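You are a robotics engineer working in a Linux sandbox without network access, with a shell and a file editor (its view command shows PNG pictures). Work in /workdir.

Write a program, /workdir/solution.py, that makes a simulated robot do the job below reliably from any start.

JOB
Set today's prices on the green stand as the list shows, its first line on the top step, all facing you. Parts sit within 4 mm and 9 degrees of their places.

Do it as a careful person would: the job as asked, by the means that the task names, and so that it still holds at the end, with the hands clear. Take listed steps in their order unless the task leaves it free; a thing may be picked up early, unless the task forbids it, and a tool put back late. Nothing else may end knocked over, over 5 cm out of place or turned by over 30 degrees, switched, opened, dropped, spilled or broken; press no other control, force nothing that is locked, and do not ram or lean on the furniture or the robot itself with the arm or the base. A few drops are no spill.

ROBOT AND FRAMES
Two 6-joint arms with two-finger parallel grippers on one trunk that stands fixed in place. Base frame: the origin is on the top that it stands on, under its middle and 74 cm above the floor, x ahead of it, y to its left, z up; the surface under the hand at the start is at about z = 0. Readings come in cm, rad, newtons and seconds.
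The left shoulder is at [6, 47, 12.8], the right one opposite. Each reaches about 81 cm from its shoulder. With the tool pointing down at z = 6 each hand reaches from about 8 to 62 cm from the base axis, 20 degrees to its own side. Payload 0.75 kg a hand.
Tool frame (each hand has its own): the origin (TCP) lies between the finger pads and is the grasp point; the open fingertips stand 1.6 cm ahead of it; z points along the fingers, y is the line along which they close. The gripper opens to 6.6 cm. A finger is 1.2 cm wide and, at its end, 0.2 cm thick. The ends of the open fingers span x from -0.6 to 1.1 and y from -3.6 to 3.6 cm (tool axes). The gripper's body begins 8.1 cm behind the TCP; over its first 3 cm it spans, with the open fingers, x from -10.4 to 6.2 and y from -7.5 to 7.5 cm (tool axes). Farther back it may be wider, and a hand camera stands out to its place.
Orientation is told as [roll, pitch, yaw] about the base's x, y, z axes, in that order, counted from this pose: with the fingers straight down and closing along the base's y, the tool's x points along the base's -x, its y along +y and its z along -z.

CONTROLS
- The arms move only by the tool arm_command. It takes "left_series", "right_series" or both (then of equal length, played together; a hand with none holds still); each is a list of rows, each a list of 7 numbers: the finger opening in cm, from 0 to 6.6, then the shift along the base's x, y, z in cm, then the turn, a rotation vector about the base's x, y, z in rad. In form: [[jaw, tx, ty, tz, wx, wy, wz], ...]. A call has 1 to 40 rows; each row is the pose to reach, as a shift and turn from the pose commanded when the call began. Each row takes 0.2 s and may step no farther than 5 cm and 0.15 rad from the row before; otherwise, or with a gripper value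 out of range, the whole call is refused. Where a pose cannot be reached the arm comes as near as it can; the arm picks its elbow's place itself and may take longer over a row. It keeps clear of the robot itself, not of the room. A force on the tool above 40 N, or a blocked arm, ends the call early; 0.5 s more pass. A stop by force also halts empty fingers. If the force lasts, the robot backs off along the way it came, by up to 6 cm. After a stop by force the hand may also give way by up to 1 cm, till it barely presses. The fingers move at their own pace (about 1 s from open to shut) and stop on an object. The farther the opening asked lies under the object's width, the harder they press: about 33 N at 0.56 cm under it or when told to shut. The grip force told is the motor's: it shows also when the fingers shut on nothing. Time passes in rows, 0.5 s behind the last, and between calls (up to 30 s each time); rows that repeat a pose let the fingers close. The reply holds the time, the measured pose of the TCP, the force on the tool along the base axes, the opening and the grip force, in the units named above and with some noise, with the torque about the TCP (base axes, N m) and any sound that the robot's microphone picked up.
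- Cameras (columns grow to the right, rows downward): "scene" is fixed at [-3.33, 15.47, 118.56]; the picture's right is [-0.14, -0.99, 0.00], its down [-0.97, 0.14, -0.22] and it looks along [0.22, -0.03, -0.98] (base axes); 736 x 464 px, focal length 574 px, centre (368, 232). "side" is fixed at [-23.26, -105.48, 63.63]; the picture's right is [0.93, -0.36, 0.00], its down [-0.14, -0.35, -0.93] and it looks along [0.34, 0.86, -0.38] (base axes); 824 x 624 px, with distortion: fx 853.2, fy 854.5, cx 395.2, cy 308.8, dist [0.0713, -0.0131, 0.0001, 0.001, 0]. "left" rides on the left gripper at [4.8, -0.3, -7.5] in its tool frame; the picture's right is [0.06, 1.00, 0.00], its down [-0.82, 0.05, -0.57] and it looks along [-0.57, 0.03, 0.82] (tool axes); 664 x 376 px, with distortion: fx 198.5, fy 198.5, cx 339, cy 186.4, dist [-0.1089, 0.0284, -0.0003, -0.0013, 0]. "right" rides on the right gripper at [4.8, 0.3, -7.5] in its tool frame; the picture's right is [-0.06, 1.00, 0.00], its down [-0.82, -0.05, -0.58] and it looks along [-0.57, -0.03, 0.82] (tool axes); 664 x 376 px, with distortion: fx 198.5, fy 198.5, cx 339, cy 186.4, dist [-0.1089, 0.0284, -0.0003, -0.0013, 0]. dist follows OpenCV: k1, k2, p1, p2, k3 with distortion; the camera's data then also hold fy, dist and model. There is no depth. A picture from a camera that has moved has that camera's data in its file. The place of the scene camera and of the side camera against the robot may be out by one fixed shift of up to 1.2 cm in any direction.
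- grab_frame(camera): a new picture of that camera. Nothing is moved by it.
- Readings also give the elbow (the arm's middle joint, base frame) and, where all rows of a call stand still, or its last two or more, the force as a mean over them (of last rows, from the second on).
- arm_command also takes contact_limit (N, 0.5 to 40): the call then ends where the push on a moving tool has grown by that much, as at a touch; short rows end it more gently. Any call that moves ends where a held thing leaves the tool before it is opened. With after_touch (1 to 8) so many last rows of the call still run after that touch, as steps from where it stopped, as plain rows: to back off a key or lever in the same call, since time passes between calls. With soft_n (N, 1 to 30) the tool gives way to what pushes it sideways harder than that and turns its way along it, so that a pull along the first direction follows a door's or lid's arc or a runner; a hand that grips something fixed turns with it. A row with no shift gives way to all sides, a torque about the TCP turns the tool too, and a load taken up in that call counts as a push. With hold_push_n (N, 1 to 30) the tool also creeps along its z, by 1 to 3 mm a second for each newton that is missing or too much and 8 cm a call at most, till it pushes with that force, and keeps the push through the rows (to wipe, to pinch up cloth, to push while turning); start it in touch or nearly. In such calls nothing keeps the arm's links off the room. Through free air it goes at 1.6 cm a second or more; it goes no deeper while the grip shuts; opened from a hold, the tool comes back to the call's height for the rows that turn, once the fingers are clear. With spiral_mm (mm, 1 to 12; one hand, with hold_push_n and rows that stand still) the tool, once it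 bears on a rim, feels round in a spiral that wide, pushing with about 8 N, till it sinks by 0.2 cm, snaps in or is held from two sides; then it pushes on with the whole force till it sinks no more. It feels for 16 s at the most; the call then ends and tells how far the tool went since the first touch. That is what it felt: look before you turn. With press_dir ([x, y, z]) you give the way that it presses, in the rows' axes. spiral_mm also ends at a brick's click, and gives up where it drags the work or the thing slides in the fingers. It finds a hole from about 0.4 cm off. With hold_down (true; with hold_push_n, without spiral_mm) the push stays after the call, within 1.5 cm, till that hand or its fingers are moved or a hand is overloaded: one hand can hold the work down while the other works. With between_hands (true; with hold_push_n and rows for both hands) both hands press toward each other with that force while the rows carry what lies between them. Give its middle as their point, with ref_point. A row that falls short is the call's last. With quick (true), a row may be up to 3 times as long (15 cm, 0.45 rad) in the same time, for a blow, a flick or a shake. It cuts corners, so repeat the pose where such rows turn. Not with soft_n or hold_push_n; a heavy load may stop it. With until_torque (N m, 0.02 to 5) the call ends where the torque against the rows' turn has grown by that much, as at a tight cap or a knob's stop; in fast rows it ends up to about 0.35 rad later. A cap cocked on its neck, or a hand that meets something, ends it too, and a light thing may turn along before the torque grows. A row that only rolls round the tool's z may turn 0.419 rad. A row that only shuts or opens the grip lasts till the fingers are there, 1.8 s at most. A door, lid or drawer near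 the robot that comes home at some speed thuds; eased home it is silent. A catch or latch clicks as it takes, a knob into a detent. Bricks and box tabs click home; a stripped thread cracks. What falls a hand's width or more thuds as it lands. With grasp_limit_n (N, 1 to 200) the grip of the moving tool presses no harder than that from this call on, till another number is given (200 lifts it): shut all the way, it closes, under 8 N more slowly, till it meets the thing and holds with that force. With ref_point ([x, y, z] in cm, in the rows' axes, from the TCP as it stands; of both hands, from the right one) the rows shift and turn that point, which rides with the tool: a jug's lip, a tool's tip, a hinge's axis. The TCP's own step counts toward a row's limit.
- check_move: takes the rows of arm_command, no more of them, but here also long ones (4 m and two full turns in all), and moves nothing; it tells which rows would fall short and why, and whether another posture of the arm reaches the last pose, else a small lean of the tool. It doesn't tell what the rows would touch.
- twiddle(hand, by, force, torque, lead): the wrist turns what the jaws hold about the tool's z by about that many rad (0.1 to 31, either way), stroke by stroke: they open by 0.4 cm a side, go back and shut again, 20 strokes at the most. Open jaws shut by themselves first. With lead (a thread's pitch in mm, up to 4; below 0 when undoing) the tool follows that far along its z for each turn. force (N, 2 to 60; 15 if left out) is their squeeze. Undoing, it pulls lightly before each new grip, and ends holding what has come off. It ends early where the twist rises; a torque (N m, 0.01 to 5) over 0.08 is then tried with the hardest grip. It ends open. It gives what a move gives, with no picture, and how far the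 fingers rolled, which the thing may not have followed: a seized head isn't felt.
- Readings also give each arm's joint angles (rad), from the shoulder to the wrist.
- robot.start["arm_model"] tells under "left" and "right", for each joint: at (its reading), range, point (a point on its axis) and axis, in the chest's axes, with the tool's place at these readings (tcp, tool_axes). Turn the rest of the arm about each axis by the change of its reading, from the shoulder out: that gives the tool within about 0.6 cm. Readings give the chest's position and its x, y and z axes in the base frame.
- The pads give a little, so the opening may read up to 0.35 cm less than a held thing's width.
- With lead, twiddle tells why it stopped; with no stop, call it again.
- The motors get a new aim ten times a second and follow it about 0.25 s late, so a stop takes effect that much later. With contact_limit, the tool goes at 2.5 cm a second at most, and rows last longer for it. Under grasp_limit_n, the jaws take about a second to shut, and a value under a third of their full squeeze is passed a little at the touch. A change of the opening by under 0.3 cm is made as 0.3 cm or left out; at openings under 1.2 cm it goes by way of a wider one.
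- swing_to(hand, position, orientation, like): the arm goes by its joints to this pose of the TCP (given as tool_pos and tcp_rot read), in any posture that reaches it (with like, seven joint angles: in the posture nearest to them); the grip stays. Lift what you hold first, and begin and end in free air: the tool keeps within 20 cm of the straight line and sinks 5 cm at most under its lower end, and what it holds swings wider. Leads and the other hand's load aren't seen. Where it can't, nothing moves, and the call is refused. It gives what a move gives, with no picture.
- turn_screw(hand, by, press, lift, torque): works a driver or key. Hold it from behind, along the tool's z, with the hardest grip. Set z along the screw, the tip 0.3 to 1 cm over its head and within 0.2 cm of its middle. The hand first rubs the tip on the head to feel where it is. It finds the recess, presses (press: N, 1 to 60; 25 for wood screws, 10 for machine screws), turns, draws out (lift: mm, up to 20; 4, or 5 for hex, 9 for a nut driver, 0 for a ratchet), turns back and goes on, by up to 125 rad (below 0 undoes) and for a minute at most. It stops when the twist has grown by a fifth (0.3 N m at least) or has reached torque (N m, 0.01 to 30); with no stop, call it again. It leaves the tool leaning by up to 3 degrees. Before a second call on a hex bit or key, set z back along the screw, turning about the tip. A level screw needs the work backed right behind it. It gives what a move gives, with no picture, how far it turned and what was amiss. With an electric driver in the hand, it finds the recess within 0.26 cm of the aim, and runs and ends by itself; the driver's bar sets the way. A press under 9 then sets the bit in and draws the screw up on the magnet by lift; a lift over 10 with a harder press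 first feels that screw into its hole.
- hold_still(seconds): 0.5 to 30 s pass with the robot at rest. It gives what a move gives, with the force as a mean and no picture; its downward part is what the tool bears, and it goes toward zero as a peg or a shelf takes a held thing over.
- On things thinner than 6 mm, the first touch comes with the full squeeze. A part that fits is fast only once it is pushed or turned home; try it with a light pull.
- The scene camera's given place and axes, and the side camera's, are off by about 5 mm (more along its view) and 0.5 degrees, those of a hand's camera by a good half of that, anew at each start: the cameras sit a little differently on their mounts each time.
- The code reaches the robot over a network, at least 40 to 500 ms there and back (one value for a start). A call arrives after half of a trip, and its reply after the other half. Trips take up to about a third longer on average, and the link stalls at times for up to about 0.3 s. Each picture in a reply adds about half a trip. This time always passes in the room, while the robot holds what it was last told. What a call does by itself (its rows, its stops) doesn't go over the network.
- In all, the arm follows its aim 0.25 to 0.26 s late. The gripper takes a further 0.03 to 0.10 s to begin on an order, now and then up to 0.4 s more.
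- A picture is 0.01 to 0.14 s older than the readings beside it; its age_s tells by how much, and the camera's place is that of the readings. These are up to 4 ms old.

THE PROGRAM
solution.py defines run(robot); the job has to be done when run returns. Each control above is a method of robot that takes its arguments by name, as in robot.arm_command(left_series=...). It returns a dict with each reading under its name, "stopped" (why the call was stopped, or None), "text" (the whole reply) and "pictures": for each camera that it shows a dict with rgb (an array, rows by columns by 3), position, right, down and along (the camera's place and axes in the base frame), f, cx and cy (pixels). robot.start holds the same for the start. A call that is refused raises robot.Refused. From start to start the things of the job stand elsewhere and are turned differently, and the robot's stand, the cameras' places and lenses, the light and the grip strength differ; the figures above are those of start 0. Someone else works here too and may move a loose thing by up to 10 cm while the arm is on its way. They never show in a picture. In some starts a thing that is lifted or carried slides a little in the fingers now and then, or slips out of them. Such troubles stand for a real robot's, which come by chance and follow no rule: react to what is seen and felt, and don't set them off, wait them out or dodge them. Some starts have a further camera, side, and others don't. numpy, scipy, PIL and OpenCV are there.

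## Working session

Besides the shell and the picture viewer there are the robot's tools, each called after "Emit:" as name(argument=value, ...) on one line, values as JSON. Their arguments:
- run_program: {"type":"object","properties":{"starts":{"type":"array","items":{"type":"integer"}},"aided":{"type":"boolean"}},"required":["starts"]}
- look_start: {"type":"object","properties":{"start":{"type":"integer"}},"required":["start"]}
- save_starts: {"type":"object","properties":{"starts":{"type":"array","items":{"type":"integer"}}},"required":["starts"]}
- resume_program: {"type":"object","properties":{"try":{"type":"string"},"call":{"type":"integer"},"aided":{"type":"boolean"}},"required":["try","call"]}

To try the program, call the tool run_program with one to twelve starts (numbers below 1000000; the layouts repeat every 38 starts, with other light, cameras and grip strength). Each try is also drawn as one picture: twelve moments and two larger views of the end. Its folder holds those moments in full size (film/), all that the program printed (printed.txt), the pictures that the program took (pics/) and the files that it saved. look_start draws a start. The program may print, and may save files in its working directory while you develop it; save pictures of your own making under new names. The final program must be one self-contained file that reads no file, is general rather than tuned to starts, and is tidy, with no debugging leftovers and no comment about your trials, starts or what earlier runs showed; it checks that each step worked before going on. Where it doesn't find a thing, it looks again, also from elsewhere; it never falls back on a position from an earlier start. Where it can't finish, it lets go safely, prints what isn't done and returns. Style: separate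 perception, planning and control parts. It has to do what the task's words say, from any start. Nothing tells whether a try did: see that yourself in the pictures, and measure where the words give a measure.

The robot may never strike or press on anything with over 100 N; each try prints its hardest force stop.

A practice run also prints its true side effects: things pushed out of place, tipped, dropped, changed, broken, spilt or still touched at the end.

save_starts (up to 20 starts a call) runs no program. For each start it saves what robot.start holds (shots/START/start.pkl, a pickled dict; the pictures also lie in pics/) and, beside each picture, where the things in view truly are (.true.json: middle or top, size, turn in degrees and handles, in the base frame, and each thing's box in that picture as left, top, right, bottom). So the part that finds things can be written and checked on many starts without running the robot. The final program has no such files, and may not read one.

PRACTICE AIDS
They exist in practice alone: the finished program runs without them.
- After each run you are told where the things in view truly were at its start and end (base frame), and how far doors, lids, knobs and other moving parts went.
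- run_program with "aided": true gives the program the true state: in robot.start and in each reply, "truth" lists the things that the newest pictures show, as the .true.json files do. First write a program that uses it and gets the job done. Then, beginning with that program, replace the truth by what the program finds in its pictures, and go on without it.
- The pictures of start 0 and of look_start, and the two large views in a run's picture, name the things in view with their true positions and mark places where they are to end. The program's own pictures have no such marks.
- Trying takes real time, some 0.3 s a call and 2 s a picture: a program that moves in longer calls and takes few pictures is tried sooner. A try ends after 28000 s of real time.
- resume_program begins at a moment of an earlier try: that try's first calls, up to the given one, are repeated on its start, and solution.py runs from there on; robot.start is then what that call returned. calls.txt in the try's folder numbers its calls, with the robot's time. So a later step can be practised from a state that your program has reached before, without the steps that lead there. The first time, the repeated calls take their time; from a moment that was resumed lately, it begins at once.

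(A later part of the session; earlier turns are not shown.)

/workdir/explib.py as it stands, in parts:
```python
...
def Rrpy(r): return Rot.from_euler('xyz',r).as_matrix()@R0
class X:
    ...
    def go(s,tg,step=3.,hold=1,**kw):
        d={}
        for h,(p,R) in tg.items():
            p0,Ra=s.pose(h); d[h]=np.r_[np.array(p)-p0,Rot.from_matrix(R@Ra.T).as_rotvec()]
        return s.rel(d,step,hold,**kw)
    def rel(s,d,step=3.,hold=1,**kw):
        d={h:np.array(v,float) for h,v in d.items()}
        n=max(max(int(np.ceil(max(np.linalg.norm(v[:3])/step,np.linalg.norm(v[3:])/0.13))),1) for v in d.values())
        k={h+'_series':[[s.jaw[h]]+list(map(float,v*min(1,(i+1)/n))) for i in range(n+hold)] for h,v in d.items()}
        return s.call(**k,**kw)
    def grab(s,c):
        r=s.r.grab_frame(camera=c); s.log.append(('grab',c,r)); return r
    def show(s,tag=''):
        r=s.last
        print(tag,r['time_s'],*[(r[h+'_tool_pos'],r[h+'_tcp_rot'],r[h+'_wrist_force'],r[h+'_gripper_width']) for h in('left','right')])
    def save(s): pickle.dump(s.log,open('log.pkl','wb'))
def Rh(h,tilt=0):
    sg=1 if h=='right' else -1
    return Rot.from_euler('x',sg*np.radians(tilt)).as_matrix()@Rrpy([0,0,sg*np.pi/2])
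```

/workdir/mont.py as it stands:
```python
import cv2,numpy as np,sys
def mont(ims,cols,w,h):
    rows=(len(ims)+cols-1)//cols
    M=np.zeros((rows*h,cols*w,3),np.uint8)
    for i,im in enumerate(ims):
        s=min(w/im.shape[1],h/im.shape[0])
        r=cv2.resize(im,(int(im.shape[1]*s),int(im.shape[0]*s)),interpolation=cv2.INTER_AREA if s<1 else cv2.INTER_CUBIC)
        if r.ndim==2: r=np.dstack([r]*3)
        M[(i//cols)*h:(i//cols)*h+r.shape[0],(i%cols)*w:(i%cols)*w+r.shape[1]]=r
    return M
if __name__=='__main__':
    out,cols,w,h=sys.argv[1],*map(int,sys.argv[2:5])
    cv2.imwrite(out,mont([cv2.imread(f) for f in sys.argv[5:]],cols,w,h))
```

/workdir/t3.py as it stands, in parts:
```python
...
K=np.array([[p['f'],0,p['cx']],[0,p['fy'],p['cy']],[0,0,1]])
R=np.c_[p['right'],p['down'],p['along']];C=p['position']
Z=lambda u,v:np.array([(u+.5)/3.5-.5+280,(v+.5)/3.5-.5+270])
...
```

View /workdir/v/a.png

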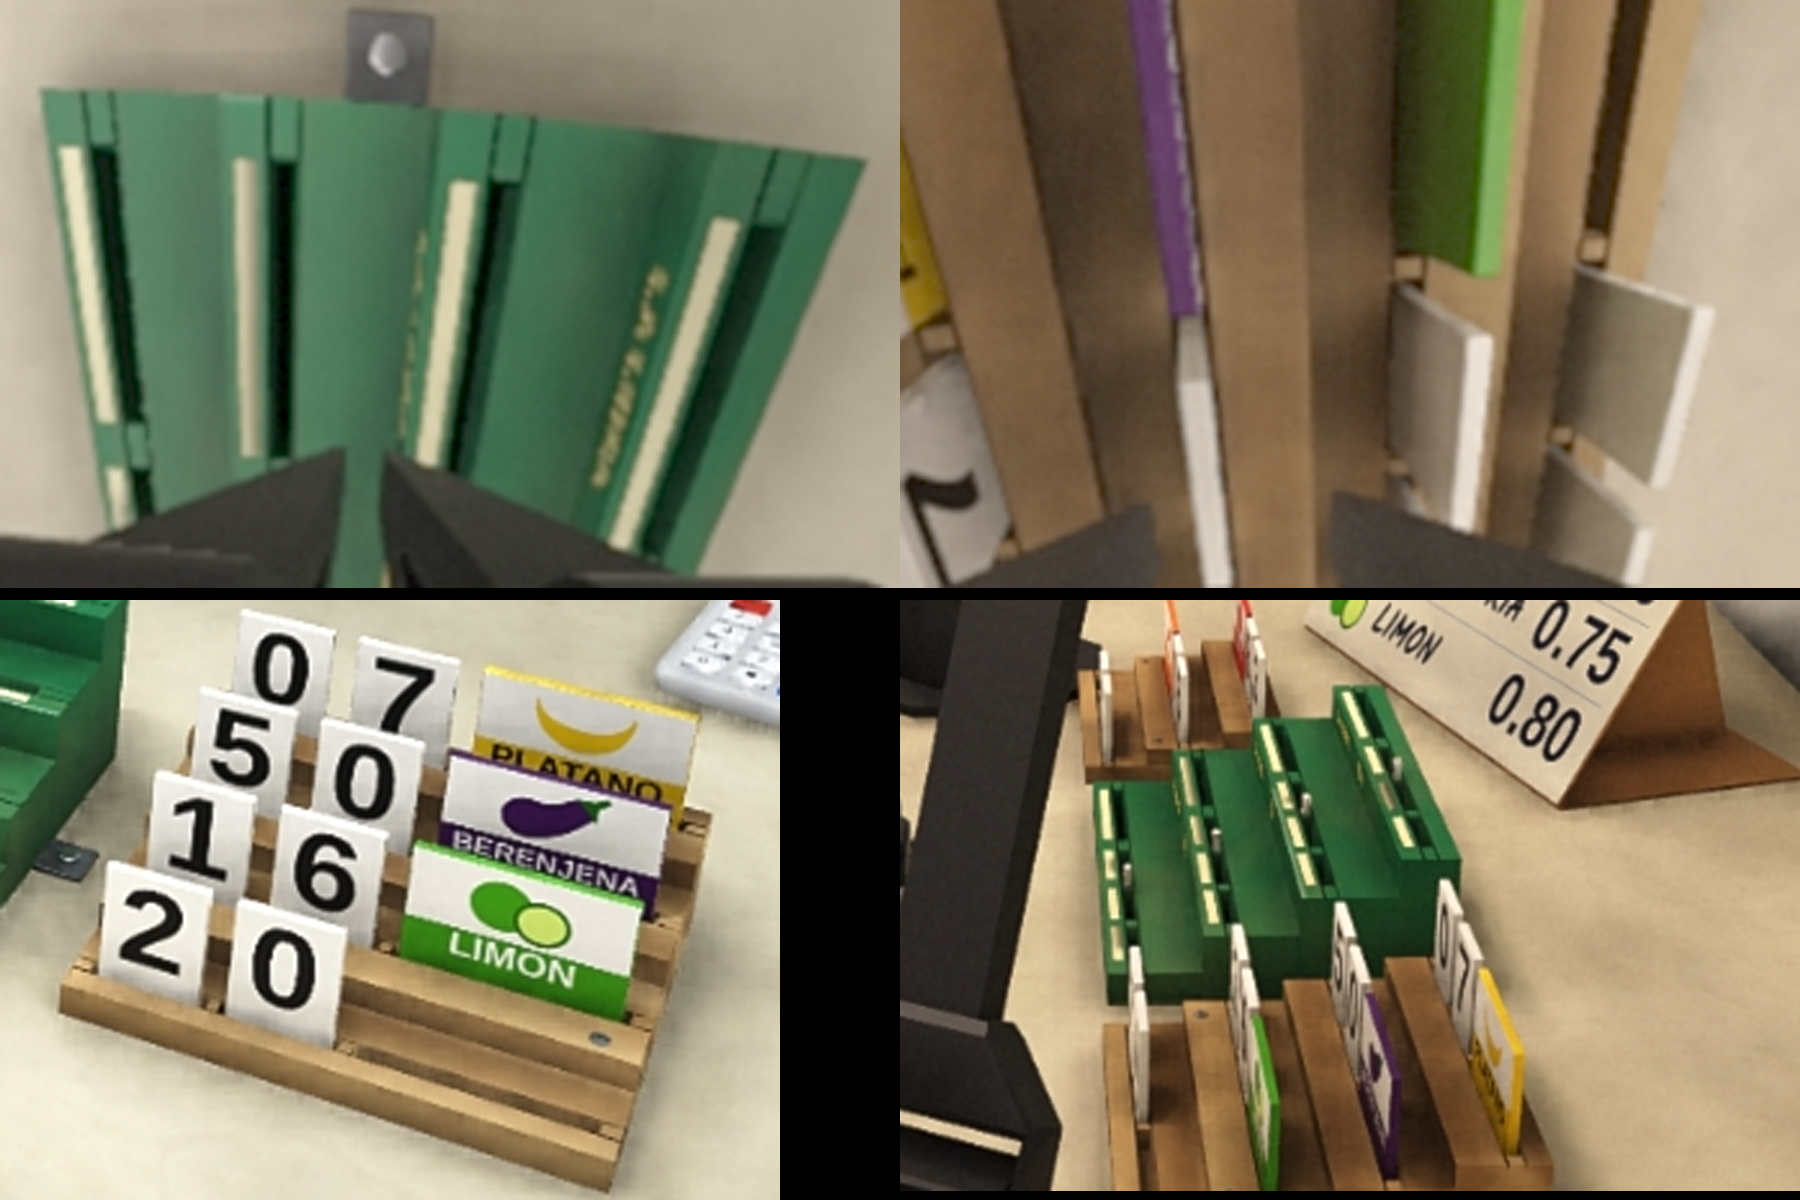

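```bash
cd /workdir; mkdir -p src; cat > src/a_geom.py <<'E'
import itertools

import cv2
import numpy as np
from scipy.optimize import linear_sum_assignment
from scipy.spatial.transform import Rotation


# =============================================================================
# Geometry (cm, rad; a pose is a 4 x 4 matrix)
# =============================================================================

def turn(vector):
    return Rotation.from_rotvec(vector).as_matrix()


def turn_vector(matrix):
    return Rotation.from_matrix(matrix).as_rotvec()


def pose(position=(0, 0, 0), axes=None):
    result = np.eye(4)
    result[:3, 3] = position
    if axes is not None:
        result[:3, :3] = axes
    return result


def inverse(frame):
    return pose(-frame[:3, :3].T @ frame[:3, 3], frame[:3, :3].T)


def transform(frame, points):
    return np.asarray(points, float) @ frame[:3, :3].T + frame[:3, 3]


def difference(goal, now):
    """Shift and turn, in the parent's axes, that lead from one pose to the other."""
    return np.r_[goal[:3, 3] - now[:3, 3], turn_vector(goal[:3, :3] @ now[:3, :3].T)]


def displaced(frame, step):
    return pose(frame[:3, 3] + step[:3], turn(step[3:]) @ frame[:3, :3])


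def raised(frame, height):
    return pose([0, 0, height]) @ frame


def unit(vectors):
    return vectors / (np.linalg.norm(vectors, axis=-1, keepdims=True) + 1e-12)

E
cat > src/c_fit.py <<'E'

# =============================================================================
# Perception: cameras, and fitting a model's edges to a picture
# =============================================================================

class View:
    """A picture with its lens and the camera pose that the robot reports."""

    def __init__(self, picture):
        self.rgb = np.asarray(picture["rgb"], np.float32)
        self.height, self.width = self.rgb.shape[:2]
        self.focal = np.array([picture["f"], picture.get("fy", picture["f"])], float)
        self.centre = np.array([picture["cx"], picture["cy"]], float)
        self.dist = np.array(picture.get("dist", np.zeros(5)), float)
        axes = np.column_stack([picture["right"], picture["down"], picture["along"]])
        self.pose = pose(picture["position"], turn(turn_vector(axes)))
        self.hidden = np.zeros((self.height, self.width), np.uint8)

    def project(self, points):
        """Pixels of points given in the camera's frame."""
        depth = np.maximum(points[..., 2], 0.3)
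        x, y = points[..., 0] / depth, points[..., 1] / depth
        k1, k2, p1, p2, k3 = self.dist
        r2 = np.minimum(x * x + y * y, 4.0)
        gain = 1 + r2 * (k1 + r2 * (k2 + r2 * k3))
        u = x * gain + 2 * p1 * x * y + p2 * (r2 + 2 * x * x)
        v = y * gain + 2 * p2 * x * y + p1 * (r2 + 2 * y * y)
        return np.stack([u, v], -1) * self.focal + self.centre

    def rays(self, pixels):
        """Directions (z = 1) through pixels, in the camera's frame."""
        pixels = np.asarray(pixels, float)
        rays = np.ones(pixels.shape[:-1] + (3,))
        rays[..., :2] = (pixels - self.centre) / self.focal
        for _ in range(8):
            rays[..., :2] += 0.9 * (pixels - self.project(rays)) / self.focal
        return rays

    def shows(self, pixels, margin=3):
        u, v = pixels[..., 0], pixels[..., 1]
        inside = (u > margin) & (u < self.width - 1 - margin) & (v > margin) & (v < self.height - 1 - margin)
        columns = np.clip(u, 0, self.width - 1).astype(int)
        rows = np.clip(v, 0, self.height - 1).astype(int)
        return inside & (self.hidden[rows, columns] == 0)

    def colours(self, pixels, image=None):
        """Colours at a two-dimensional array of pixels."""
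        grid = np.clip(pixels, -1e4, 1e4).astype(np.float32)
        return cv2.remap(self.rgb if image is None else image, grid, None, cv2.INTER_LINEAR,
                         borderMode=cv2.BORDER_REPLICATE)

    def hide(self, points, margin):
        """Leave out what lies behind the convex body with these corners (camera frame)."""
        share = np.linspace(0, 1, 5)[:, None, None, None]
        dense = (points[None, :, None] * share + points[None, None, :] * (1 - share)).reshape(-1, 3)
        hull = cv2.convexHull(np.clip(self.project(dense), -3000, 3000).astype(np.int32))
        cv2.fillConvexPoly(self.hidden, hull, 1)
        cv2.polylines(self.hidden, [hull], True, 1, 2 * margin + 1)


class Model:
    """Coloured boxes in one frame: (low corner, high corner, top colour, side colour, trust)."""

    def __init__(self, boxes, spacing=0.4):
        self.low, self.high, self.top, self.side, self.trust = (
            np.array(column, float) for column in zip(*boxes))
        shares, tangents, owners = [], [], []
        for index, size in enumerate(self.high - self.low):
            if self.trust[index] == 0:
                continue
            flat = size[2] < 0.1
            for axis, a, b in itertools.product(range(3), (0, 1), (0, 1)):
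                if flat and (axis == 2 or b == 0):
                    continue
                count = max(2, int(round(size[axis] / spacing)))
                margin = min(0.18 / size[axis], 0.4)
                share = np.tile(np.insert([float(a), float(b)], axis, 0.0), (count, 1))
                share[:, axis] = np.linspace(margin, 1 - margin, count)
                shares.append(share)
                tangents.append(np.tile(np.eye(3)[axis], (count, 1)))
                owners.append(np.full(count, index))
        self.shares, self.tangents, self.owners = map(np.concatenate, (shares, tangents, owners))
        self.points = self.low[self.owners] + self.shares * (self.high - self.low)[self.owners]

    def cast(self, origin, directions):
        """Distance to the first box on each ray (inf for none), its colour and its index."""
        scale = 1 / np.where(np.abs(directions) < 1e-9, 1e-9, directions)[:, None, :]
        a, b = (self.low - origin) * scale, (self.high - origin) * scale
        entries = np.minimum(a, b)
        entry, leave = entries.max(2), np.maximum(a, b).min(2)
        entry[(entry > leave) | (entry < 0)] = np.inf
        ray, box = np.arange(len(directions)), entry.argmin(1)
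        on_top = entries[ray, box].argmax(1) == 2
        return entry[ray, box], np.where(on_top[:, None], self.top[box], self.side[box]), box

    def edges(self, view, placed, backdrop=None):
        """Indices of the edge points in sight, and the step of colour expected across each."""
        points = transform(placed, self.points)
        chosen = np.flatnonzero((points[:, 2] > 1) & view.shows(view.project(points)))
        eye = inverse(placed)[:3, 3]
        sight = self.points[chosen] - eye
        chosen = chosen[self.cast(eye, unit(sight))[0] > np.linalg.norm(sight, axis=1) - 0.06]
        pixels, normals = self.outline(view, placed, chosen)
        sides = []
        for offset in (-1.0, 1.0):
            rays = view.rays(pixels + offset * normals)
            distance, colour, _ = self.cast(eye, rays @ placed[:3, :3])
            behind = TABLE if backdrop is None else backdrop(pixels + 2.5 * offset * normals)
            sides.append(np.where(np.isinf(distance)[:, None], behind, colour))
        step = sides[1] - sides[0]
        clear = np.linalg.norm(step, axis=1) > 0.14 * np.linalg.norm(sides[0] + sides[1], axis=1) + 12
        return chosen[clear], step[clear]

    def outline(self, view, placed, chosen):
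        """Pixels of edge points and the edges' normals in the picture."""
        points = transform(placed, self.points[chosen])
        pixels = view.project(points)
        along = unit(view.project(points + 0.02 * self.tangents[chosen] @ placed[:3, :3].T) - pixels)
        return pixels, along[:, ::-1] * [-1, 1]


class Fit:
    """A model's pose in the camera's frame, with how well the picture bears it out."""

    def __init__(self, placed, chosen=(), matched=(), covariance=None):
        self.placed = placed
        self.chosen, self.matched = np.asarray(chosen, int), np.asarray(matched, bool)
        self.count = int(self.matched.sum())
        self.share = self.count / max(len(self.chosen), 1)
        self.covariance = np.eye(6) if covariance is None else covariance


def find_edges(view, pixels, normals, steps, reach):
    """Offsets along each normal of the three best steps of the expected colour, with their weights."""
    offsets = np.arange(-reach - 1.5, reach + 1.6, 0.5)
    line = pixels[:, None] + offsets[None, :, None] * normals[:, None]
    along = (normals[:, ::-1] * [-1, 1])[:, None]
    profile = sum(view.colours(line + side * along) for side in (-0.8, 0.0, 0.8)) / 3
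    change = profile[:, 4:] + profile[:, 3:-1] - profile[:, 1:-3] - profile[:, :-4]
    slope = np.einsum("nsc,nc->ns", change, unit(steps))
    strength = slope / (np.linalg.norm(profile[:, 2:-2], axis=2) + 40)
    before, here, after = slope[:, :-2], slope[:, 1:-1], slope[:, 2:]
    peak = (here > before) & (here >= after) & (here > 0.6 * np.linalg.norm(change[:, 1:-1], axis=2))
    strength = np.where(peak & (strength[:, 1:-1] > 0.1), strength[:, 1:-1], 0)
    exact = offsets[3:-3] + 0.25 * (after - before) / np.maximum(2 * here - before - after, 1e-3)
    best = np.argsort(-strength, axis=1)[:, :3]
    strength = np.take_along_axis(strength, best, 1)
    weight = np.minimum(strength / 0.4, 1) * strength / (strength[:, :1] + 1e-6)
    return np.where(weight > 0, np.take_along_axis(exact, best, 1), 0), weight


def swing_candidates(view, model, placed, span, keep):
    """The turns of the camera, up to span pixels, that lay most model edges on picture edges."""
    chosen, steps = model.edges(view, placed)
    if len(chosen) < 10:
        return [placed]
    stride = max(1, len(chosen) // 250)
    chosen, steps = chosen[::stride], unit(steps[::stride])
    smooth = np.log(cv2.GaussianBlur(view.rgb, (0, 0), 1.3) + 25)
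    grid = np.arange(-span, span + 1, 2.0)
    shifts = np.stack(np.meshgrid(grid, grid), -1).reshape(-1, 2)
    middle = unit(transform(placed, model.points[chosen]).mean(0))
    found = []
    for roll in np.arange(-2, 3) * min(0.035, span / 500):
        rolled = pose(axes=turn(roll * middle)) @ placed
        pixels, normals = model.outline(view, rolled, chosen)
        spots = pixels[:, None] + shifts
        change = (view.colours(spots + 1.5 * normals[:, None], smooth)
                  - view.colours(spots - 1.5 * normals[:, None], smooth))
        score = np.clip(np.einsum("nsc,nc->ns", change, steps), -0.1, 0.5).mean(0)
        table = score.reshape(len(grid), -1).astype(np.float32)
        for index in np.flatnonzero(table >= cv2.dilate(table, np.ones((5, 5)))):
            found.append((score[index], shifts[index], rolled))
    found.sort(key=lambda item: -item[0])
    taken, poses = [], []
    for _, shift, rolled in found:
        if len(poses) < keep and all(np.linalg.norm(shift - other) > 5 for other in taken):
            taken.append(shift)
            aim = unit(view.rays(view.project(middle) + shift))
            poses.append(pose(axes=turn(np.cross(middle, aim))) @ rolled)
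    return poses


def refine(view, model, placed, prior, pivot, spread, reaches=(7, 4, 2.5), backdrop=None):
    """Move a model's pose till its edges lie on the picture's.

    The pose may leave the prior by about spread: three shifts of the model point pivot and
    three turns, in the model's axes.
    """
    stiffness = np.diag(1 / np.asarray(spread, float) ** 2)
    about = pose(pivot)
    for reach in reaches:
        chosen, steps = model.edges(view, placed, backdrop)
        if len(chosen) < 6:
            return Fit(placed)
        pixels, normals = model.outline(view, placed, chosen)
        offsets, weights = find_edges(view, pixels, normals, steps, reach)
        weights = weights * model.trust[model.owners[chosen], None]
        arms, index = model.points[chosen] - pivot, np.arange(len(chosen))
        for width in np.geomspace(0.7 * reach, max(0.2 * reach, 0.6), 5):
            points = transform(placed, model.points[chosen])
            now = view.project(points)
            gaps = offsets - np.sum((now - pixels) * normals, 1)[:, None]
            pulls = weights / (1 + (gaps / width) ** 2) ** 2
            best = pulls.argmax(1)
            gap, pull = gaps[index, best], pulls[index, best]
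            slopes = np.stack([np.sum((view.project(points + 0.01 * axis) - now) * normals, 1) / 0.01
                               for axis in placed[:3, :3].T], 1)
            jacobian = np.hstack([slopes, np.cross(arms, slopes)])
            weighted = jacobian.T * pull / max(width, 0.8) ** 2
            away = difference(inverse(prior @ about) @ placed @ about, np.eye(4))
            covariance = np.linalg.inv(weighted @ jacobian + stiffness)
            step = covariance @ (weighted @ gap - stiffness @ away)
            placed = placed @ about @ pose(step[:3], turn(step[3:])) @ inverse(about)
    fit = Fit(placed, chosen, (np.abs(gap) < 0.9) & (pull > 0), covariance)
    fit.obs = (pixels + offsets[index, best][:, None] * normals, normals, pull, gap)  # DEV
    return fit


def fit_model(view, model, prior, pivot, spread, span):
    """The best fit of a model that lies up to span pixels from where it is expected."""
    starts = [prior] + swing_candidates(view, model, prior, span, keep=3)
    fits = [refine(view, model, start, prior, pivot, spread) for start in starts]
    return max(fits, key=lambda fit: fit.count * fit.share)

E
cat > dev0.py <<'E'
exec(open('src/a_geom.py').read()); exec(open('src/c_fit.py').read())
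import pickle,json
from mont import mont
np.set_printoptions(precision=3,suppress=True,linewidth=160)
TABLE=np.array([170,155,120.])
GREEN=((25,80,42),(20,64,34));CREAM=((200,190,140),)*2;DARK=((4,16,8),)*2
WOOD=((125,88,48),(100,68,38));WHITE=((215,208,200),(150,142,130));WD=((40,25,12),)*2
PS=dict(w=14.,pitch=5.2,depth=18.6,h0=2.,rise=2.2,s0=.4,s1=1.,c0=8.8,c1=.6,c2=-5.,c3=-10.3,sl=0.,g0=1.1,g1=1.9,gl=.15,sh=0.03)
def stand(p):
    B=[]
    for i in range(4):
        x=i*p['pitch'];z=p['h0']+i*p['rise']
        B.append(([x,-p['w'],0],[x+p['pitch'] if i<3 else p['depth'],p['w'],z],*GREEN,1))
        for c in range(4):
            y=p['c%d'%c];h=4 if c==0 else 2
            B.append(([x+p['s0'],y-h-p['sl'],z],[x+p['s1'],y+h+p['sl'],z+p['sh']],*CREAM,1))
            B.append(([x+p['g0'],y-h-p['gl'],z],[x+p['g1'],y+h+p['gl'],z+.005],*DARK,.5))
    return B
PR=dict(f=1.8,b=1.8,mid=2.6,h0=1.5,yi=3.,yo=17.,t=.25,tw=0.,g=.4,gl=.15)
COL={'left':[None,(230,100,25),(200,30,25)],'right':[None,(70,160,35),(80,30,110),(220,170,20)]}
def rack(p,h):
    sg=1 if h=='left' else -1; n=len(COL[h]);B=[]
    ys=sorted([-sg*p['yi'],sg*p['yo']])
    for i in range(n):
        x=5.2*i;z=p['h0']+1.2*i
        B.append(([x-(p['mid'] if i else p['f']),ys[0],0],[x+(5.2-p['mid'] if i<n-1 else p['b']),ys[1],z],*WOOD,1))
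        for y,hw in((0,2),(5,2),(12,4)):
            y*=sg;c=WHITE
            if hw==4:
                if COL[h][i] is None:
                    B.append(([x-p['g'],y-hw-p['gl'],z],[x+p['g'],y+hw+p['gl'],z+.005],*WD,.5));continue
                c=(COL[h][i],np.array(COL[h][i])*.65)
            B.append(([x-p['t'],y-hw-p['tw'],.3+1.2*i],[x+p['t'],y+hw+p['tw'],6.3+1.2*i],*c,1))
    return B
def draw(view,model,fit,s=2,im=None):
    if im is None: im=cv2.resize((255*(view.rgb[...,::-1]/255)**.7).astype(np.uint8),None,fx=s,fy=s,interpolation=cv2.INTER_CUBIC)
    if len(fit.chosen):
      px,_=model.outline(view,fit.placed,fit.chosen)
      for q,m in zip(px,fit.matched): cv2.circle(im,tuple(np.round((q+.5)*s-.5).astype(int)),1,(255,255,0) if m else (0,0,255),-1)
    return im
def fingers(view,tool,w):
    T=inverse(view.pose)@tool
    for sg in(-1,1):
        for pts in ([(.6,0,1.6),(-.6,0,1.6),(.6,.3,1.6),(1.3,2.6,-3),(1.5,0,-4.5),(-1.5,0,-7),(1.5,0,-7),(-1.5,2.6,-7)],[(2.6,1.2,-3.6),(2.6,2.9,-3.6),(2.6,2.9,-5),(2,5,-7),(2,0,-7),(0,4,-4.)]):
            P=np.array(pts);P[:,1]=sg*(P[:,1]+w/2);view.hide(transform(T,P),4)
def tool(r,h): return pose(r[h+'_tool_pos'],Rotation.from_euler('xyz',r[h+'_tcp_rot']).as_matrix()@np.diag([-1.,1,-1]))
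E
cat > t4.py <<'E'
from dev0 import *
import time
log=pickle.load(open('runs/003_start0/log.pkl','rb'))
S=Model(stand(PS));RK={h:Model(rack(PR,h)) for h in COL};RP={'left':pose([15.8,26.5,0]),'right':pose([15.8,-16.5,0])}
v=View(log[-1][2]['pictures']['scene'])
f=fit_model(v,S,inverse(v.pose)@pose([15,5,0]),[9,0,4],[2,2,.3,.01,.01,.1],16);SP=v.pose@f.placed;print(difference(SP,np.eye(4)),f.share)
for h in RK:
    f=fit_model(v,RK[h],inverse(v.pose)@RP[h],[5,0,4],[2,2,.3,.01,.01,.1],16);print(difference(v.pose@f.placed,RP[h]),f.share)
SP=pose([*SP[:2,3],0],turn([0,0,turn_vector(SP[:3,:3])[2]]))
ims=[]
for k,a,r in log:
    if k!='grab': last=r;continue
    if a=='scene':continue
    v=View(r['pictures'][a]);T=tool(last,a);fingers(v,T,last[a+'_gripper_width'])
    M,P=(S,SP) if -10<T[1,3]<20 else (RK[a],RP[a])
    t=time.time();f=fit_model(v,M,inverse(v.pose)@P,(inverse(P)@T)[:3,3],[1,1,1,.08,.08,.08],30)
    Tt=P@inverse(f.placed)@inverse(v.pose)@T;d=difference(Tt,T)
    print(a,T[:3,3],d[:3],np.degrees(d[3:]),f.count,round(f.share,2),round(time.time()-t,2),np.sqrt(np.diag(f.covariance))*[1,1,1,57,57,57])
    im=draw(v,M,f);im[cv2.resize(v.hidden,None,fx=2,fy=2)>0]+=np.uint8([30,0,0]);ims.append(im[:500,300:1050])
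cv2.imwrite('v/a.png',mont([ims[i] for i in(4,5,7,13)],2,750,500))
E
python3 t4.py
```

```text
[14.745  4.083  1.697 -0.006  0.001  0.005] 0.864516129032258
[ 0.242 -0.815  0.782 -0.008 -0.007  0.006] 0.757201646090535
[ 0.41  -1.142  1.268 -0.008 -0.008  0.008] 0.8108747044917257
left [23.94 36.   24.28] [-0.967 -0.541  0.822] [-3.65  -2.602 -0.936] 370 0.61 0.19 [0.069 0.096 0.048 0.269 0.219 0.074]
right [ 24.08 -25.92  24.41] [-0.549 -0.184  0.14 ] [ 2.934  3.443 -0.11 ] 430 0.67 0.24 [0.059 0.065 0.035 0.185 0.183 0.066]
left [20.97 31.53 17.95] [-0.758 -0.687  0.611] [-3.602 -0.059 -0.466] 261 0.67 0.16 [0.051 0.058 0.033 0.264 0.231 0.094]
right [ 26.25 -21.47  17.88] [-0.488 -0.159  0.05 ] [ 2.399  3.482 -0.981] 356 0.74 0.22 [0.03  0.042 0.029 0.204 0.147 0.071]
left [21.05 31.44 11.91] [-0.74  -0.678  0.593] [-3.296 -0.338  0.125] 210 0.7 0.15 [0.017 0.027 0.018 0.229 0.138 0.088]
right [ 26.11 -21.55  12.67] [-0.424 -0.13   0.043] [ 2.042  3.421 -1.579] 280 0.75 0.19 [0.013 0.025 0.018 0.201 0.113 0.07 ]
left [24.35 15.12 21.72] [-0.295 -1.63   0.089] [-3.1    2.194 -0.223] 439 0.66 0.26 [0.07  0.062 0.039 0.183 0.213 0.076]
left [24.26 14.61 16.35] [-0.481 -1.556  0.237] [-2.988  1.848  0.101] 354 0.58 0.3 [0.041 0.026 0.023 0.112 0.163 0.057]
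left [23.72  5.15 15.58] [-0.562 -1.351  0.222] [-2.929  1.934  0.011] 263 0.56 0.29 [0.035 0.053 0.016 0.204 0.143 0.088]
left [19.14 -0.15 15.95] [-0.529 -1.384  0.37 ] [-2.785  2.472 -0.238] 299 0.58 0.31 [0.033 0.049 0.019 0.205 0.137 0.104]
left [29.84 -0.09 16.82] [-0.54  -1.249 -0.017] [-3.373  1.643 -0.459] 342 0.66 0.23 [0.028 0.049 0.043 0.189 0.139 0.088]
left [23.98 36.18 24.5 ] [-0.935 -0.602  0.912] [-3.392 -2.398 -0.974] 299 0.59 0.21 [0.076 0.147 0.054 0.423 0.234 0.098]
right [24.35 -6.16 22.3 ] [ 0.276 -1.185 -0.217] [1.346 5.147 0.28 ] 381 0.8 0.25 [0.084 0.08  0.047 0.225 0.253 0.09 ]
right [24.16 -5.86 16.53] [ 0.142 -1.246 -0.093] [ 1.558  5.029 -0.333] 265 0.73 0.27 [0.052 0.051 0.029 0.195 0.206 0.08 ]
right [23.92 -0.3  15.3 ] [ 0.132 -0.64  -0.016] [ 1.519  4.895 -0.068] 264 0.54 0.3 [0.032 0.061 0.022 0.222 0.136 0.1  ]
right [18.84  5.28 15.93] [ 0.351 -1.317  0.239] [1.165 5.33  0.595] 262 0.55 0.3 [0.037 0.052 0.023 0.221 0.144 0.113]
right [29.86  0.16 15.18] [ 0.005  0.751 -0.204] [1.837 4.721 0.427] 267 0.55 0.29 [0.023 0.085 0.044 0.241 0.137 0.125]
right [ 24.36 -35.89  26.19] [-0.534 -0.184  0.332] [4.365 2.093 0.348] 184 0.6 0.17 [0.104 0.201 0.093 0.467 0.262 0.176]
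```

View /workdir/v/a.png

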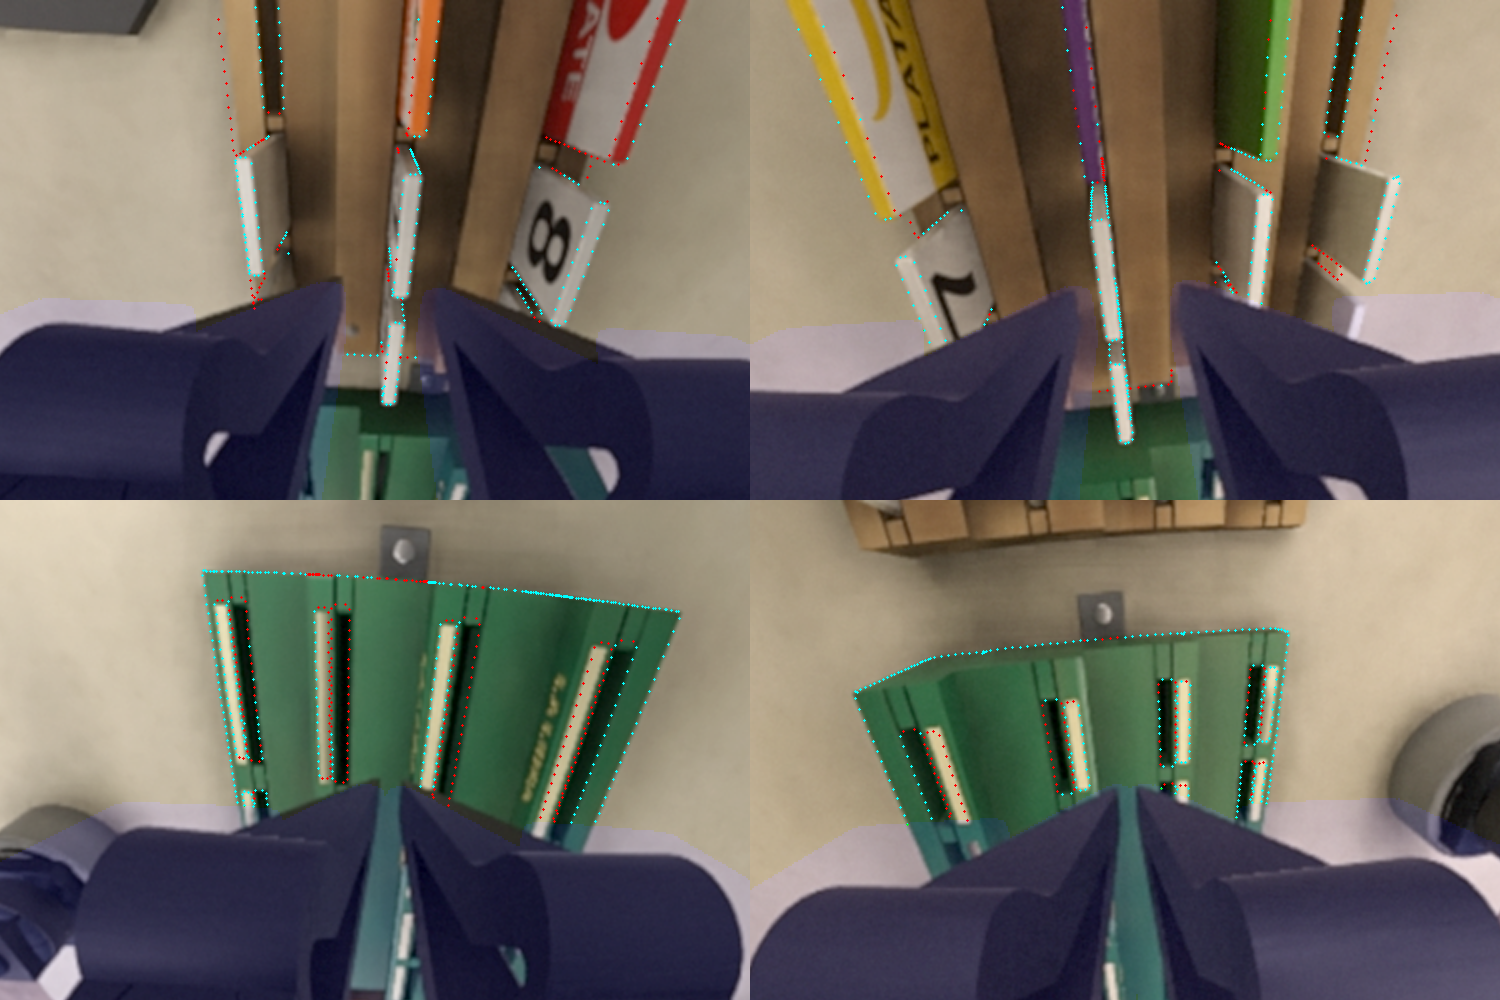

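```bash
cd /workdir; cat explib.py > solution.py; cat >> solution.py <<'E'
def run(robot):
    x=X(robot)
    sh=[t for t in robot.start['truth'] if t['name']=='tomato card'][0]['centre'][1]-38.5
    park={'left':([28,47,26],Rh('left')),'right':([28,-47,26],Rh('right'))}
    x.go({'left':([26,30,32],Rrpy([0,0,0]))})
    x.go({'left':([20,38,38],Rrpy([0,-0.55,0])),'right':park['right']}); x.show(); x.grab('left');x.grab('scene')
    x.go({'left':([26,40,36],Rrpy([0,-0.5,0]))}); x.show(); x.grab('left')
    x.go({'left':([20,30,30],Rrpy([0,-0.75,0.3]))}); x.show(); x.grab('left');x.grab('scene')
    x.go(park); x.show()
    for j in (6.6,4.5,2.5,0.6,0):
        x.jaw={'left':j,'right':j}; x.rel({'left':[0]*6,'right':[0]*6},hold=3); x.show(); x.grab('left'); x.grab('right')
    x.jaw={'left':6.6,'right':6.6}
    for i in (2,1,0):
        x.go({'left':([10.3+5.2*i,27+sh,13+1.2*i],Rh('left')),'right':([10.3+5.2*i,-17+sh,13+1.2*i],Rh('right'))}); x.show(); x.grab('left'); x.grab('right')
    x.grab('scene')
    x.go(park)
    for h,sg in (('left',1),('right',-1)):
        y=5+sh
        for p,t in (([24,y+sg*30,16],42),([24,y+sg*8,22],0),([21,y+sg*9,13.5],0),([27,y,15],0),([18,y-sg*3,14],20),([25,y-sg*7,15],42),([12,y+sg*3,16],10),([36,y+sg*6,18],15),([24,y+sg*3,14],0)):
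            x.go({h:(p,Rh(h,t))}); x.show((p,t)); x.grab(h)
        for d in ([.2,0,0],[.2,0,0],[.2,0,0],[-.2,0,0],[-.2,0,0],[-.2,0,0],[-.2,0,0],[-.2,0,0],[0,.3,0],[0,.3,0],[0,-.3,0],[0,-.3,0],[0,-.3,0],[0,0,.5],[0,0,.5],[0,0,.5],[0,0,-.5],[0,0,-.5],[0,0,-.5],[0,0,-.5]):
            x.rel({h:d+[0,0,0]}); x.grab(h)
        x.go({h:park[h]})
    x.save()
E
```

```text
(no output)
```

Emit:
run_program(starts=[1,31], aided=true)

```text
start 1: the program ran to its end; ended at 129 s after 154 calls; force stops 0; side effects: none; picture: runs/004_start1/film.png
truly, at the start (base frame, cm): tomato card middle [26.2, 43.5, 5.7], turned -90.0 degrees; number one tile middle [21.0, 36.5, 4.5], turned -90.0 degrees; number two tile middle [15.8, -11.5, 3.3], turned -90.0 degrees; number five tile middle [21.0, 31.5, 4.5], turned -90.0 degrees; aubergine card middle [26.2, -23.5, 5.7], turned -90.0 degrees; number one tile middle [21.0, -11.5, 4.5], turned -90.0 degrees; number four tile middle [15.8, 36.5, 3.3], turned -90.0 degrees; number zero tile middle [15.8, 31.5, 3.3], turned -90.0 degrees; carrot card middle [21.0, 43.5, 4.5], turned -90.0 degrees; number zero tile middle [15.8, -16.5, 3.3], turned -90.0 degrees; number seven tile middle [31.4, -16.5, 6.9], turned -90.0 degrees; number five tile middle [26.2, -11.5, 5.7], turned -90.0 degrees; lime card middle [21.0, -23.5, 4.5], turned -90.0 degrees; number zero tile middle [26.2, -16.5, 5.7], turned -90.0 degrees; number eight tile middle [26.2, 36.5, 5.7], turned -90.0 degrees; number zero tile middle [31.4, -11.5, 6.9], turned -90.0 degrees
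truly, at the end (base frame, cm): tomato card middle [26.2, 43.5, 5.7], turned -90.0 degrees; number one tile middle [21.0, 36.5, 4.5], turned -90.0 degrees; number two tile middle [15.8, -11.5, 3.3], turned -90.0 degrees; number five tile middle [21.0, 31.5, 4.5], turned -90.0 degrees; aubergine card middle [26.2, -23.5, 5.7], turned -90.0 degrees; number one tile middle [21.0, -11.5, 4.5], turned -90.0 degrees; number four tile middle [15.8, 36.5, 3.3], turned -90.0 degrees; number zero tile middle [15.8, 31.5, 3.3], turned -90.0 degrees; carrot card middle [21.0, 43.5, 4.5], turned -90.0 degrees; number zero tile middle [15.8, -16.5, 3.3], turned -90.0 degrees; number seven tile middle [31.4, -16.5, 6.9], turned -90.0 degrees; number five tile middle [26.2, -11.5, 5.7], turned -90.0 degrees; lime card middle [21.0, -23.5, 4.5], turned -90.0 degrees; number zero tile middle [26.2, -16.5, 5.7], turned -90.0 degrees; number eight tile middle [26.2, 36.5, 5.7], turned -90.0 degrees; number zero tile middle [31.4, -11.5, 6.9], turned -90.0 degrees
, -0.019, -1.574], [-2.6, 3.5, -1.1], 6.56) ([27.49, -46.9, 26.8], [0.007, -0.035, 1.564], [-1.4, 1.2, -2.3], 6.56)
([18, 7.0, 14], 20) 44.2 ([18.31, 7.07, 13.21], [-0.007, -0.321, -1.569], [1.6, -3.7, -0.4], 6.56) ([27.49, -46.9, 26.8], [0.007, -0.035, 1.564], [-3.0, 0.7, -2.3], 6.56)
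([25, 3.0, 15], 42) 46.1 ([24.77, 2.78, 16.12], [0.002, -0.764, -1.567], [0.1, 0.2, 1.3], 6.56) ([27.49, -46.9, 26.81], [0.007, -0.035, 1.564], [-3.3, 1.0, -2.8], 6.56)
([12, 13.0, 16], 10) 48.3 ([12.28, 13.17, 15.12], [0.002, -0.157, -1.569], [1.4, -3.6, -0.5], 6.56) ([27.49, -46.9, 26.81], [0.007, -0.035, 1.564], [-2.1, 0.2, -2.5], 6.56)
([36, 16.0, 18], 15) 51.1 ([35.59, 15.97, 18.76], [-0.002, -0.277, -1.569], [-3.1, 1.7, -1.9], 6.56) ([27.49, -46.9, 26.81], [0.007, -0.035, 1.564], [-2.1, 0.2, -1.8], 6.56)
([24, 13.0, 14], 0) 53.1 ([24.43, 12.89, 14.25], [0.004, -0.014, -1.571], [0.1, 0.0, 0.6], 6.56) ([27.49, -46.9, 26.81], [0.007, -0.035, 1.564], [-1.8, 1.4, -2.3], 6.56)
([24, -20.0, 16], 42) 83.8 ([27.9, 46.77, 25.2], [-0.019, -0.01, -1.576], [0.0, 0.1, -1.5], 6.56) ([24.28, -20.09, 16.49], [-0.011, -0.731, 1.572], [0.7, -0.2, 2.6], 6.56)
([24, 2.0, 22], 0) 86.5 ([27.9, 46.77, 25.2], [-0.019, -0.01, -1.576], [-0.5, -0.2, -2.1], 6.56) ([24.13, 2.11, 21.15], [0.01, 0.01, 1.573], [-1.7, -6.6, -3.0], 6.56)
([21, 1.0, 13.5], 0) 88.2 ([27.9, 46.77, 25.2], [-0.019, -0.01, -1.576], [-0.2, -0.6, -1.7], 6.56) ([20.94, 1.09, 12.08], [0.012, 0.035, 1.571], [1.6, 6.0, 1.1], 6.56)
([27, 10.0, 15], 0) 89.6 ([27.91, 46.77, 25.2], [-0.019, -0.01, -1.576], [0.8, -1.5, -2.0], 6.56) ([24.56, 6.55, 15.37], [-0.007, -0.021, 1.573], [-0.4, -1.6, 0.7], 6.56)
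([18, 13.0, 14], 20) 91.4 ([27.91, 46.77, 25.2], [-0.019, -0.01, -1.576], [0.3, 0.4, -2.4], 6.56) ([18.14, 12.8, 11.51], [0.002, -0.309, 1.564], [1.9, 8.2, 0.8], 6.56)
([25, 17.0, 15], 42) 93.2 ([27.91, 46.77, 25.2], [-0.019, -0.01, -1.576], [0.2, -0.5, -2.1], 6.56) ([24.89, 17.27, 14.67], [0.009, -0.735, 1.564], [2.3, 7.1, 1.4], 6.56)
([12, 7.0, 16], 10) 95.5 ([27.91, 46.77, 25.21], [-0.019, -0.01, -1.576], [0.0, 0.4, -2.0], 6.56) ([12.16, 7.02, 16.52], [-0.005, -0.18, 1.578], [0.6, 2.3, -0.9], 6.56)
([36, 4.0, 18], 15) 98.3 ([27.91, 46.77, 25.21], [-0.019, -0.01, -1.576], [-0.9, -0.5, -2.5], 6.56) ([35.92, 3.96, 20.05], [0.0, -0.293, 1.571], [-3.7, -5.0, -2.3], 6.56)
([24, 7.0, 14], 0) 100.3 ([27.91, 46.77, 25.21], [-0.019, -0.01, -1.576], [-0.5, 0.2, -2.5], 6.56) ([23.87, 6.92, 14.02], [0.002, -0.003, 1.576], [-1.5, -2.8, 0.1], 6.56)

start 31: the program ran to its end; ended at 177 s after 154 calls; force stops 0; side effects: none; picture: runs/004_start31/film.png
truly, at the start (base frame, cm): tomato card middle [26.2, 28.5, 5.7], turned -90.0 degrees; number one tile middle [21.0, 21.5, 4.5], turned -90.0 degrees; number two tile middle [15.8, -26.5, 3.3], turned -90.0 degrees; number five tile middle [21.0, 16.5, 4.5], turned -90.0 degrees; aubergine card middle [26.2, -38.5, 5.7], turned -90.0 degrees; number one tile middle [21.0, -26.5, 4.5], turned -90.0 degrees; number four tile middle [15.8, 21.5, 3.3], turned -90.0 degrees; number zero tile middle [15.8, 16.5, 3.3], turned -90.0 degrees; carrot card middle [21.0, 28.5, 4.5], turned -90.0 degrees; number zero tile middle [15.8, -31.5, 3.3], turned -90.0 degrees; number seven tile middle [31.4, -31.5, 6.9], turned -90.0 degrees; number five tile middle [26.2, -26.5, 5.7], turned -90.0 degrees; lime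 card middle [21.0, -38.5, 4.5], turned -90.0 degrees; number zero tile middle [26.2, -31.5, 5.7], turned -90.0 degrees; number eight tile middle [26.2, 21.5, 5.7], turned -90.0 degrees; number zero tile middle [31.4, -26.5, 6.9], turned -90.0 degrees
truly, at the end (base frame, cm): tomato card middle [26.2, 28.5, 5.7], turned -90.0 degrees; number one tile middle [21.0, 21.5, 4.5], turned -90.0 degrees; number two tile middle [15.8, -26.5, 3.3], turned -90.0 degrees; number five tile middle [21.0, 16.5, 4.5], turned -90.0 degrees; aubergine card middle [26.2, -38.5, 5.7], turned -90.0 degrees; number one tile middle [21.0, -26.5, 4.5], turned -90.0 degrees; number four tile middle [15.8, 21.5, 3.3], turned -90.0 degrees; number zero tile middle [15.8, 16.5, 3.3], turned -90.0 degrees; carrot card middle [21.0, 28.5, 4.5], turned -90.0 degrees; number zero tile middle [15.8, -31.5, 3.3], turned -90.0 degrees; number seven tile middle [31.4, -31.5, 6.9], turned -90.0 degrees; number five tile middle [26.2, -26.5, 5.7], turned -90.0 degrees; lime card middle [21.0, -38.5, 4.5], turned -90.0 degrees; number zero tile middle [26.2, -31.5, 5.7], turned -90.0 degrees; number eight tile middle [26.2, 21.5, 5.7], turned -90.0 degrees; number zero tile middle [31.4, -26.5, 6.9], turned -90.0 degrees
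, -46.82, 25.86], [-0.002, -0.021, 1.572], [-2.1, 0.7, -2.3], 6.59)
([18, -8.0, 14], 20) 59.5 ([18.39, -7.78, 12.27], [0.0, -0.314, -1.569], [1.3, -6.4, 0.5], 6.59) ([27.88, -46.82, 25.86], [-0.002, -0.021, 1.572], [-2.6, -0.1, -2.1], 6.59)
([25, -12.0, 15], 42) 61.9 ([24.66, -12.33, 15.55], [-0.005, -0.745, -1.573], [2.2, -2.3, 0.0], 6.59) ([27.88, -46.82, 25.86], [-0.002, -0.021, 1.572], [-2.8, 1.0, -2.4], 6.59)
([12, -2.0, 16], 10) 64.7 ([12.04, -1.88, 15.8], [0.007, -0.176, -1.576], [0.7, -4.3, -0.8], 6.59) ([27.88, -46.82, 25.86], [-0.002, -0.021, 1.572], [-2.1, -0.1, -1.4], 6.59)
([36, 1.0, 18], 15) 68.1 ([36.09, 1.34, 19.34], [-0.005, -0.281, -1.564], [-3.6, 5.3, -1.0], 6.59) ([27.88, -46.82, 25.86], [-0.002, -0.021, 1.572], [-1.9, 0.5, -1.6], 6.59)
([24, -2.0, 14], 0) 70.7 ([24.06, -2.19, 14.26], [0.002, -0.009, -1.578], [-2.6, 5.3, -1.3], 6.59) ([27.88, -46.82, 25.86], [-0.002, -0.021, 1.572], [-2.2, 0.3, -2.1], 6.59)
([24, -35.0, 16], 42) 114.8 ([28.1, 46.96, 25.94], [-0.019, -0.014, -1.569], [-0.2, -0.3, -2.7], 6.59) ([24.01, -35.43, 16.27], [0.005, -0.73, 1.569], [1.8, -0.3, 0.7], 6.59)
([24, -13.0, 22], 0) 118.1 ([28.09, 46.97, 25.94], [-0.019, -0.014, -1.569], [0.2, 0.1, -0.8], 6.59) ([24.14, -13.07, 21.5], [-0.002, 0.0, 1.574], [-1.5, -3.9, -1.9], 6.59)
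([21, -14.0, 13.5], 0) 120.3 ([28.1, 46.97, 25.94], [-0.019, -0.014, -1.569], [0.6, -1.5, -1.9], 6.59) ([21.0, -13.56, 13.23], [0.007, 0.021, 1.573], [0.9, 2.7, 1.1], 6.59)
([27, -5.0, 15], 0) 122.7 ([28.1, 46.97, 25.94], [-0.019, -0.014, -1.569], [-0.2, -1.4, -2.1], 6.59) ([26.6, -5.21, 15.37], [-0.007, -0.01, 1.569], [-2.6, -4.4, -1.7], 6.59)
([18, -2.0, 14], 20) 125.1 ([28.1, 46.97, 25.94], [-0.019, -0.014, -1.569], [1.0, -0.5, -2.5], 6.59) ([18.47, -1.9, 12.84], [0.007, -0.317, 1.562], [1.3, 5.0, 0.9], 6.59)
([25, 2.0, 15], 42) 127.5 ([28.1, 46.97, 25.94], [-0.019, -0.014, -1.569], [-0.4, -0.7, -1.9], 6.59) ([24.74, 1.95, 15.91], [0.0, -0.754, 1.581], [-1.0, -0.1, 0.4], 6.59)
([12, -8.0, 16], 10) 130.4 ([28.1, 46.97, 25.94], [-0.019, -0.014, -1.569], [-0.4, 0.0, -2.6], 6.59) ([12.1, -7.97, 15.06], [-0.005, -0.155, 1.566], [0.1, 0.7, -1.9], 6.59)
([36, -11.0, 18], 15) 133.8 ([28.1, 46.97, 25.94], [-0.019, -0.014, -1.569], [-0.1, -0.6, -1.5], 6.59) ([35.44, -11.1, 19.04], [-0.007, -0.295, 1.577], [-3.4, -3.2, -1.3], 6.59)
([24, -8.0, 14], 0) 136.4 ([28.1, 46.97, 25.94], [-0.018, -0.014, -1.569], [0.2, 0.3, -2.2], 6.59) ([24.34, -7.8, 14.6], [-0.003, -0.012, 1.571], [0.8, -0.4, -0.3], 6.59)
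```

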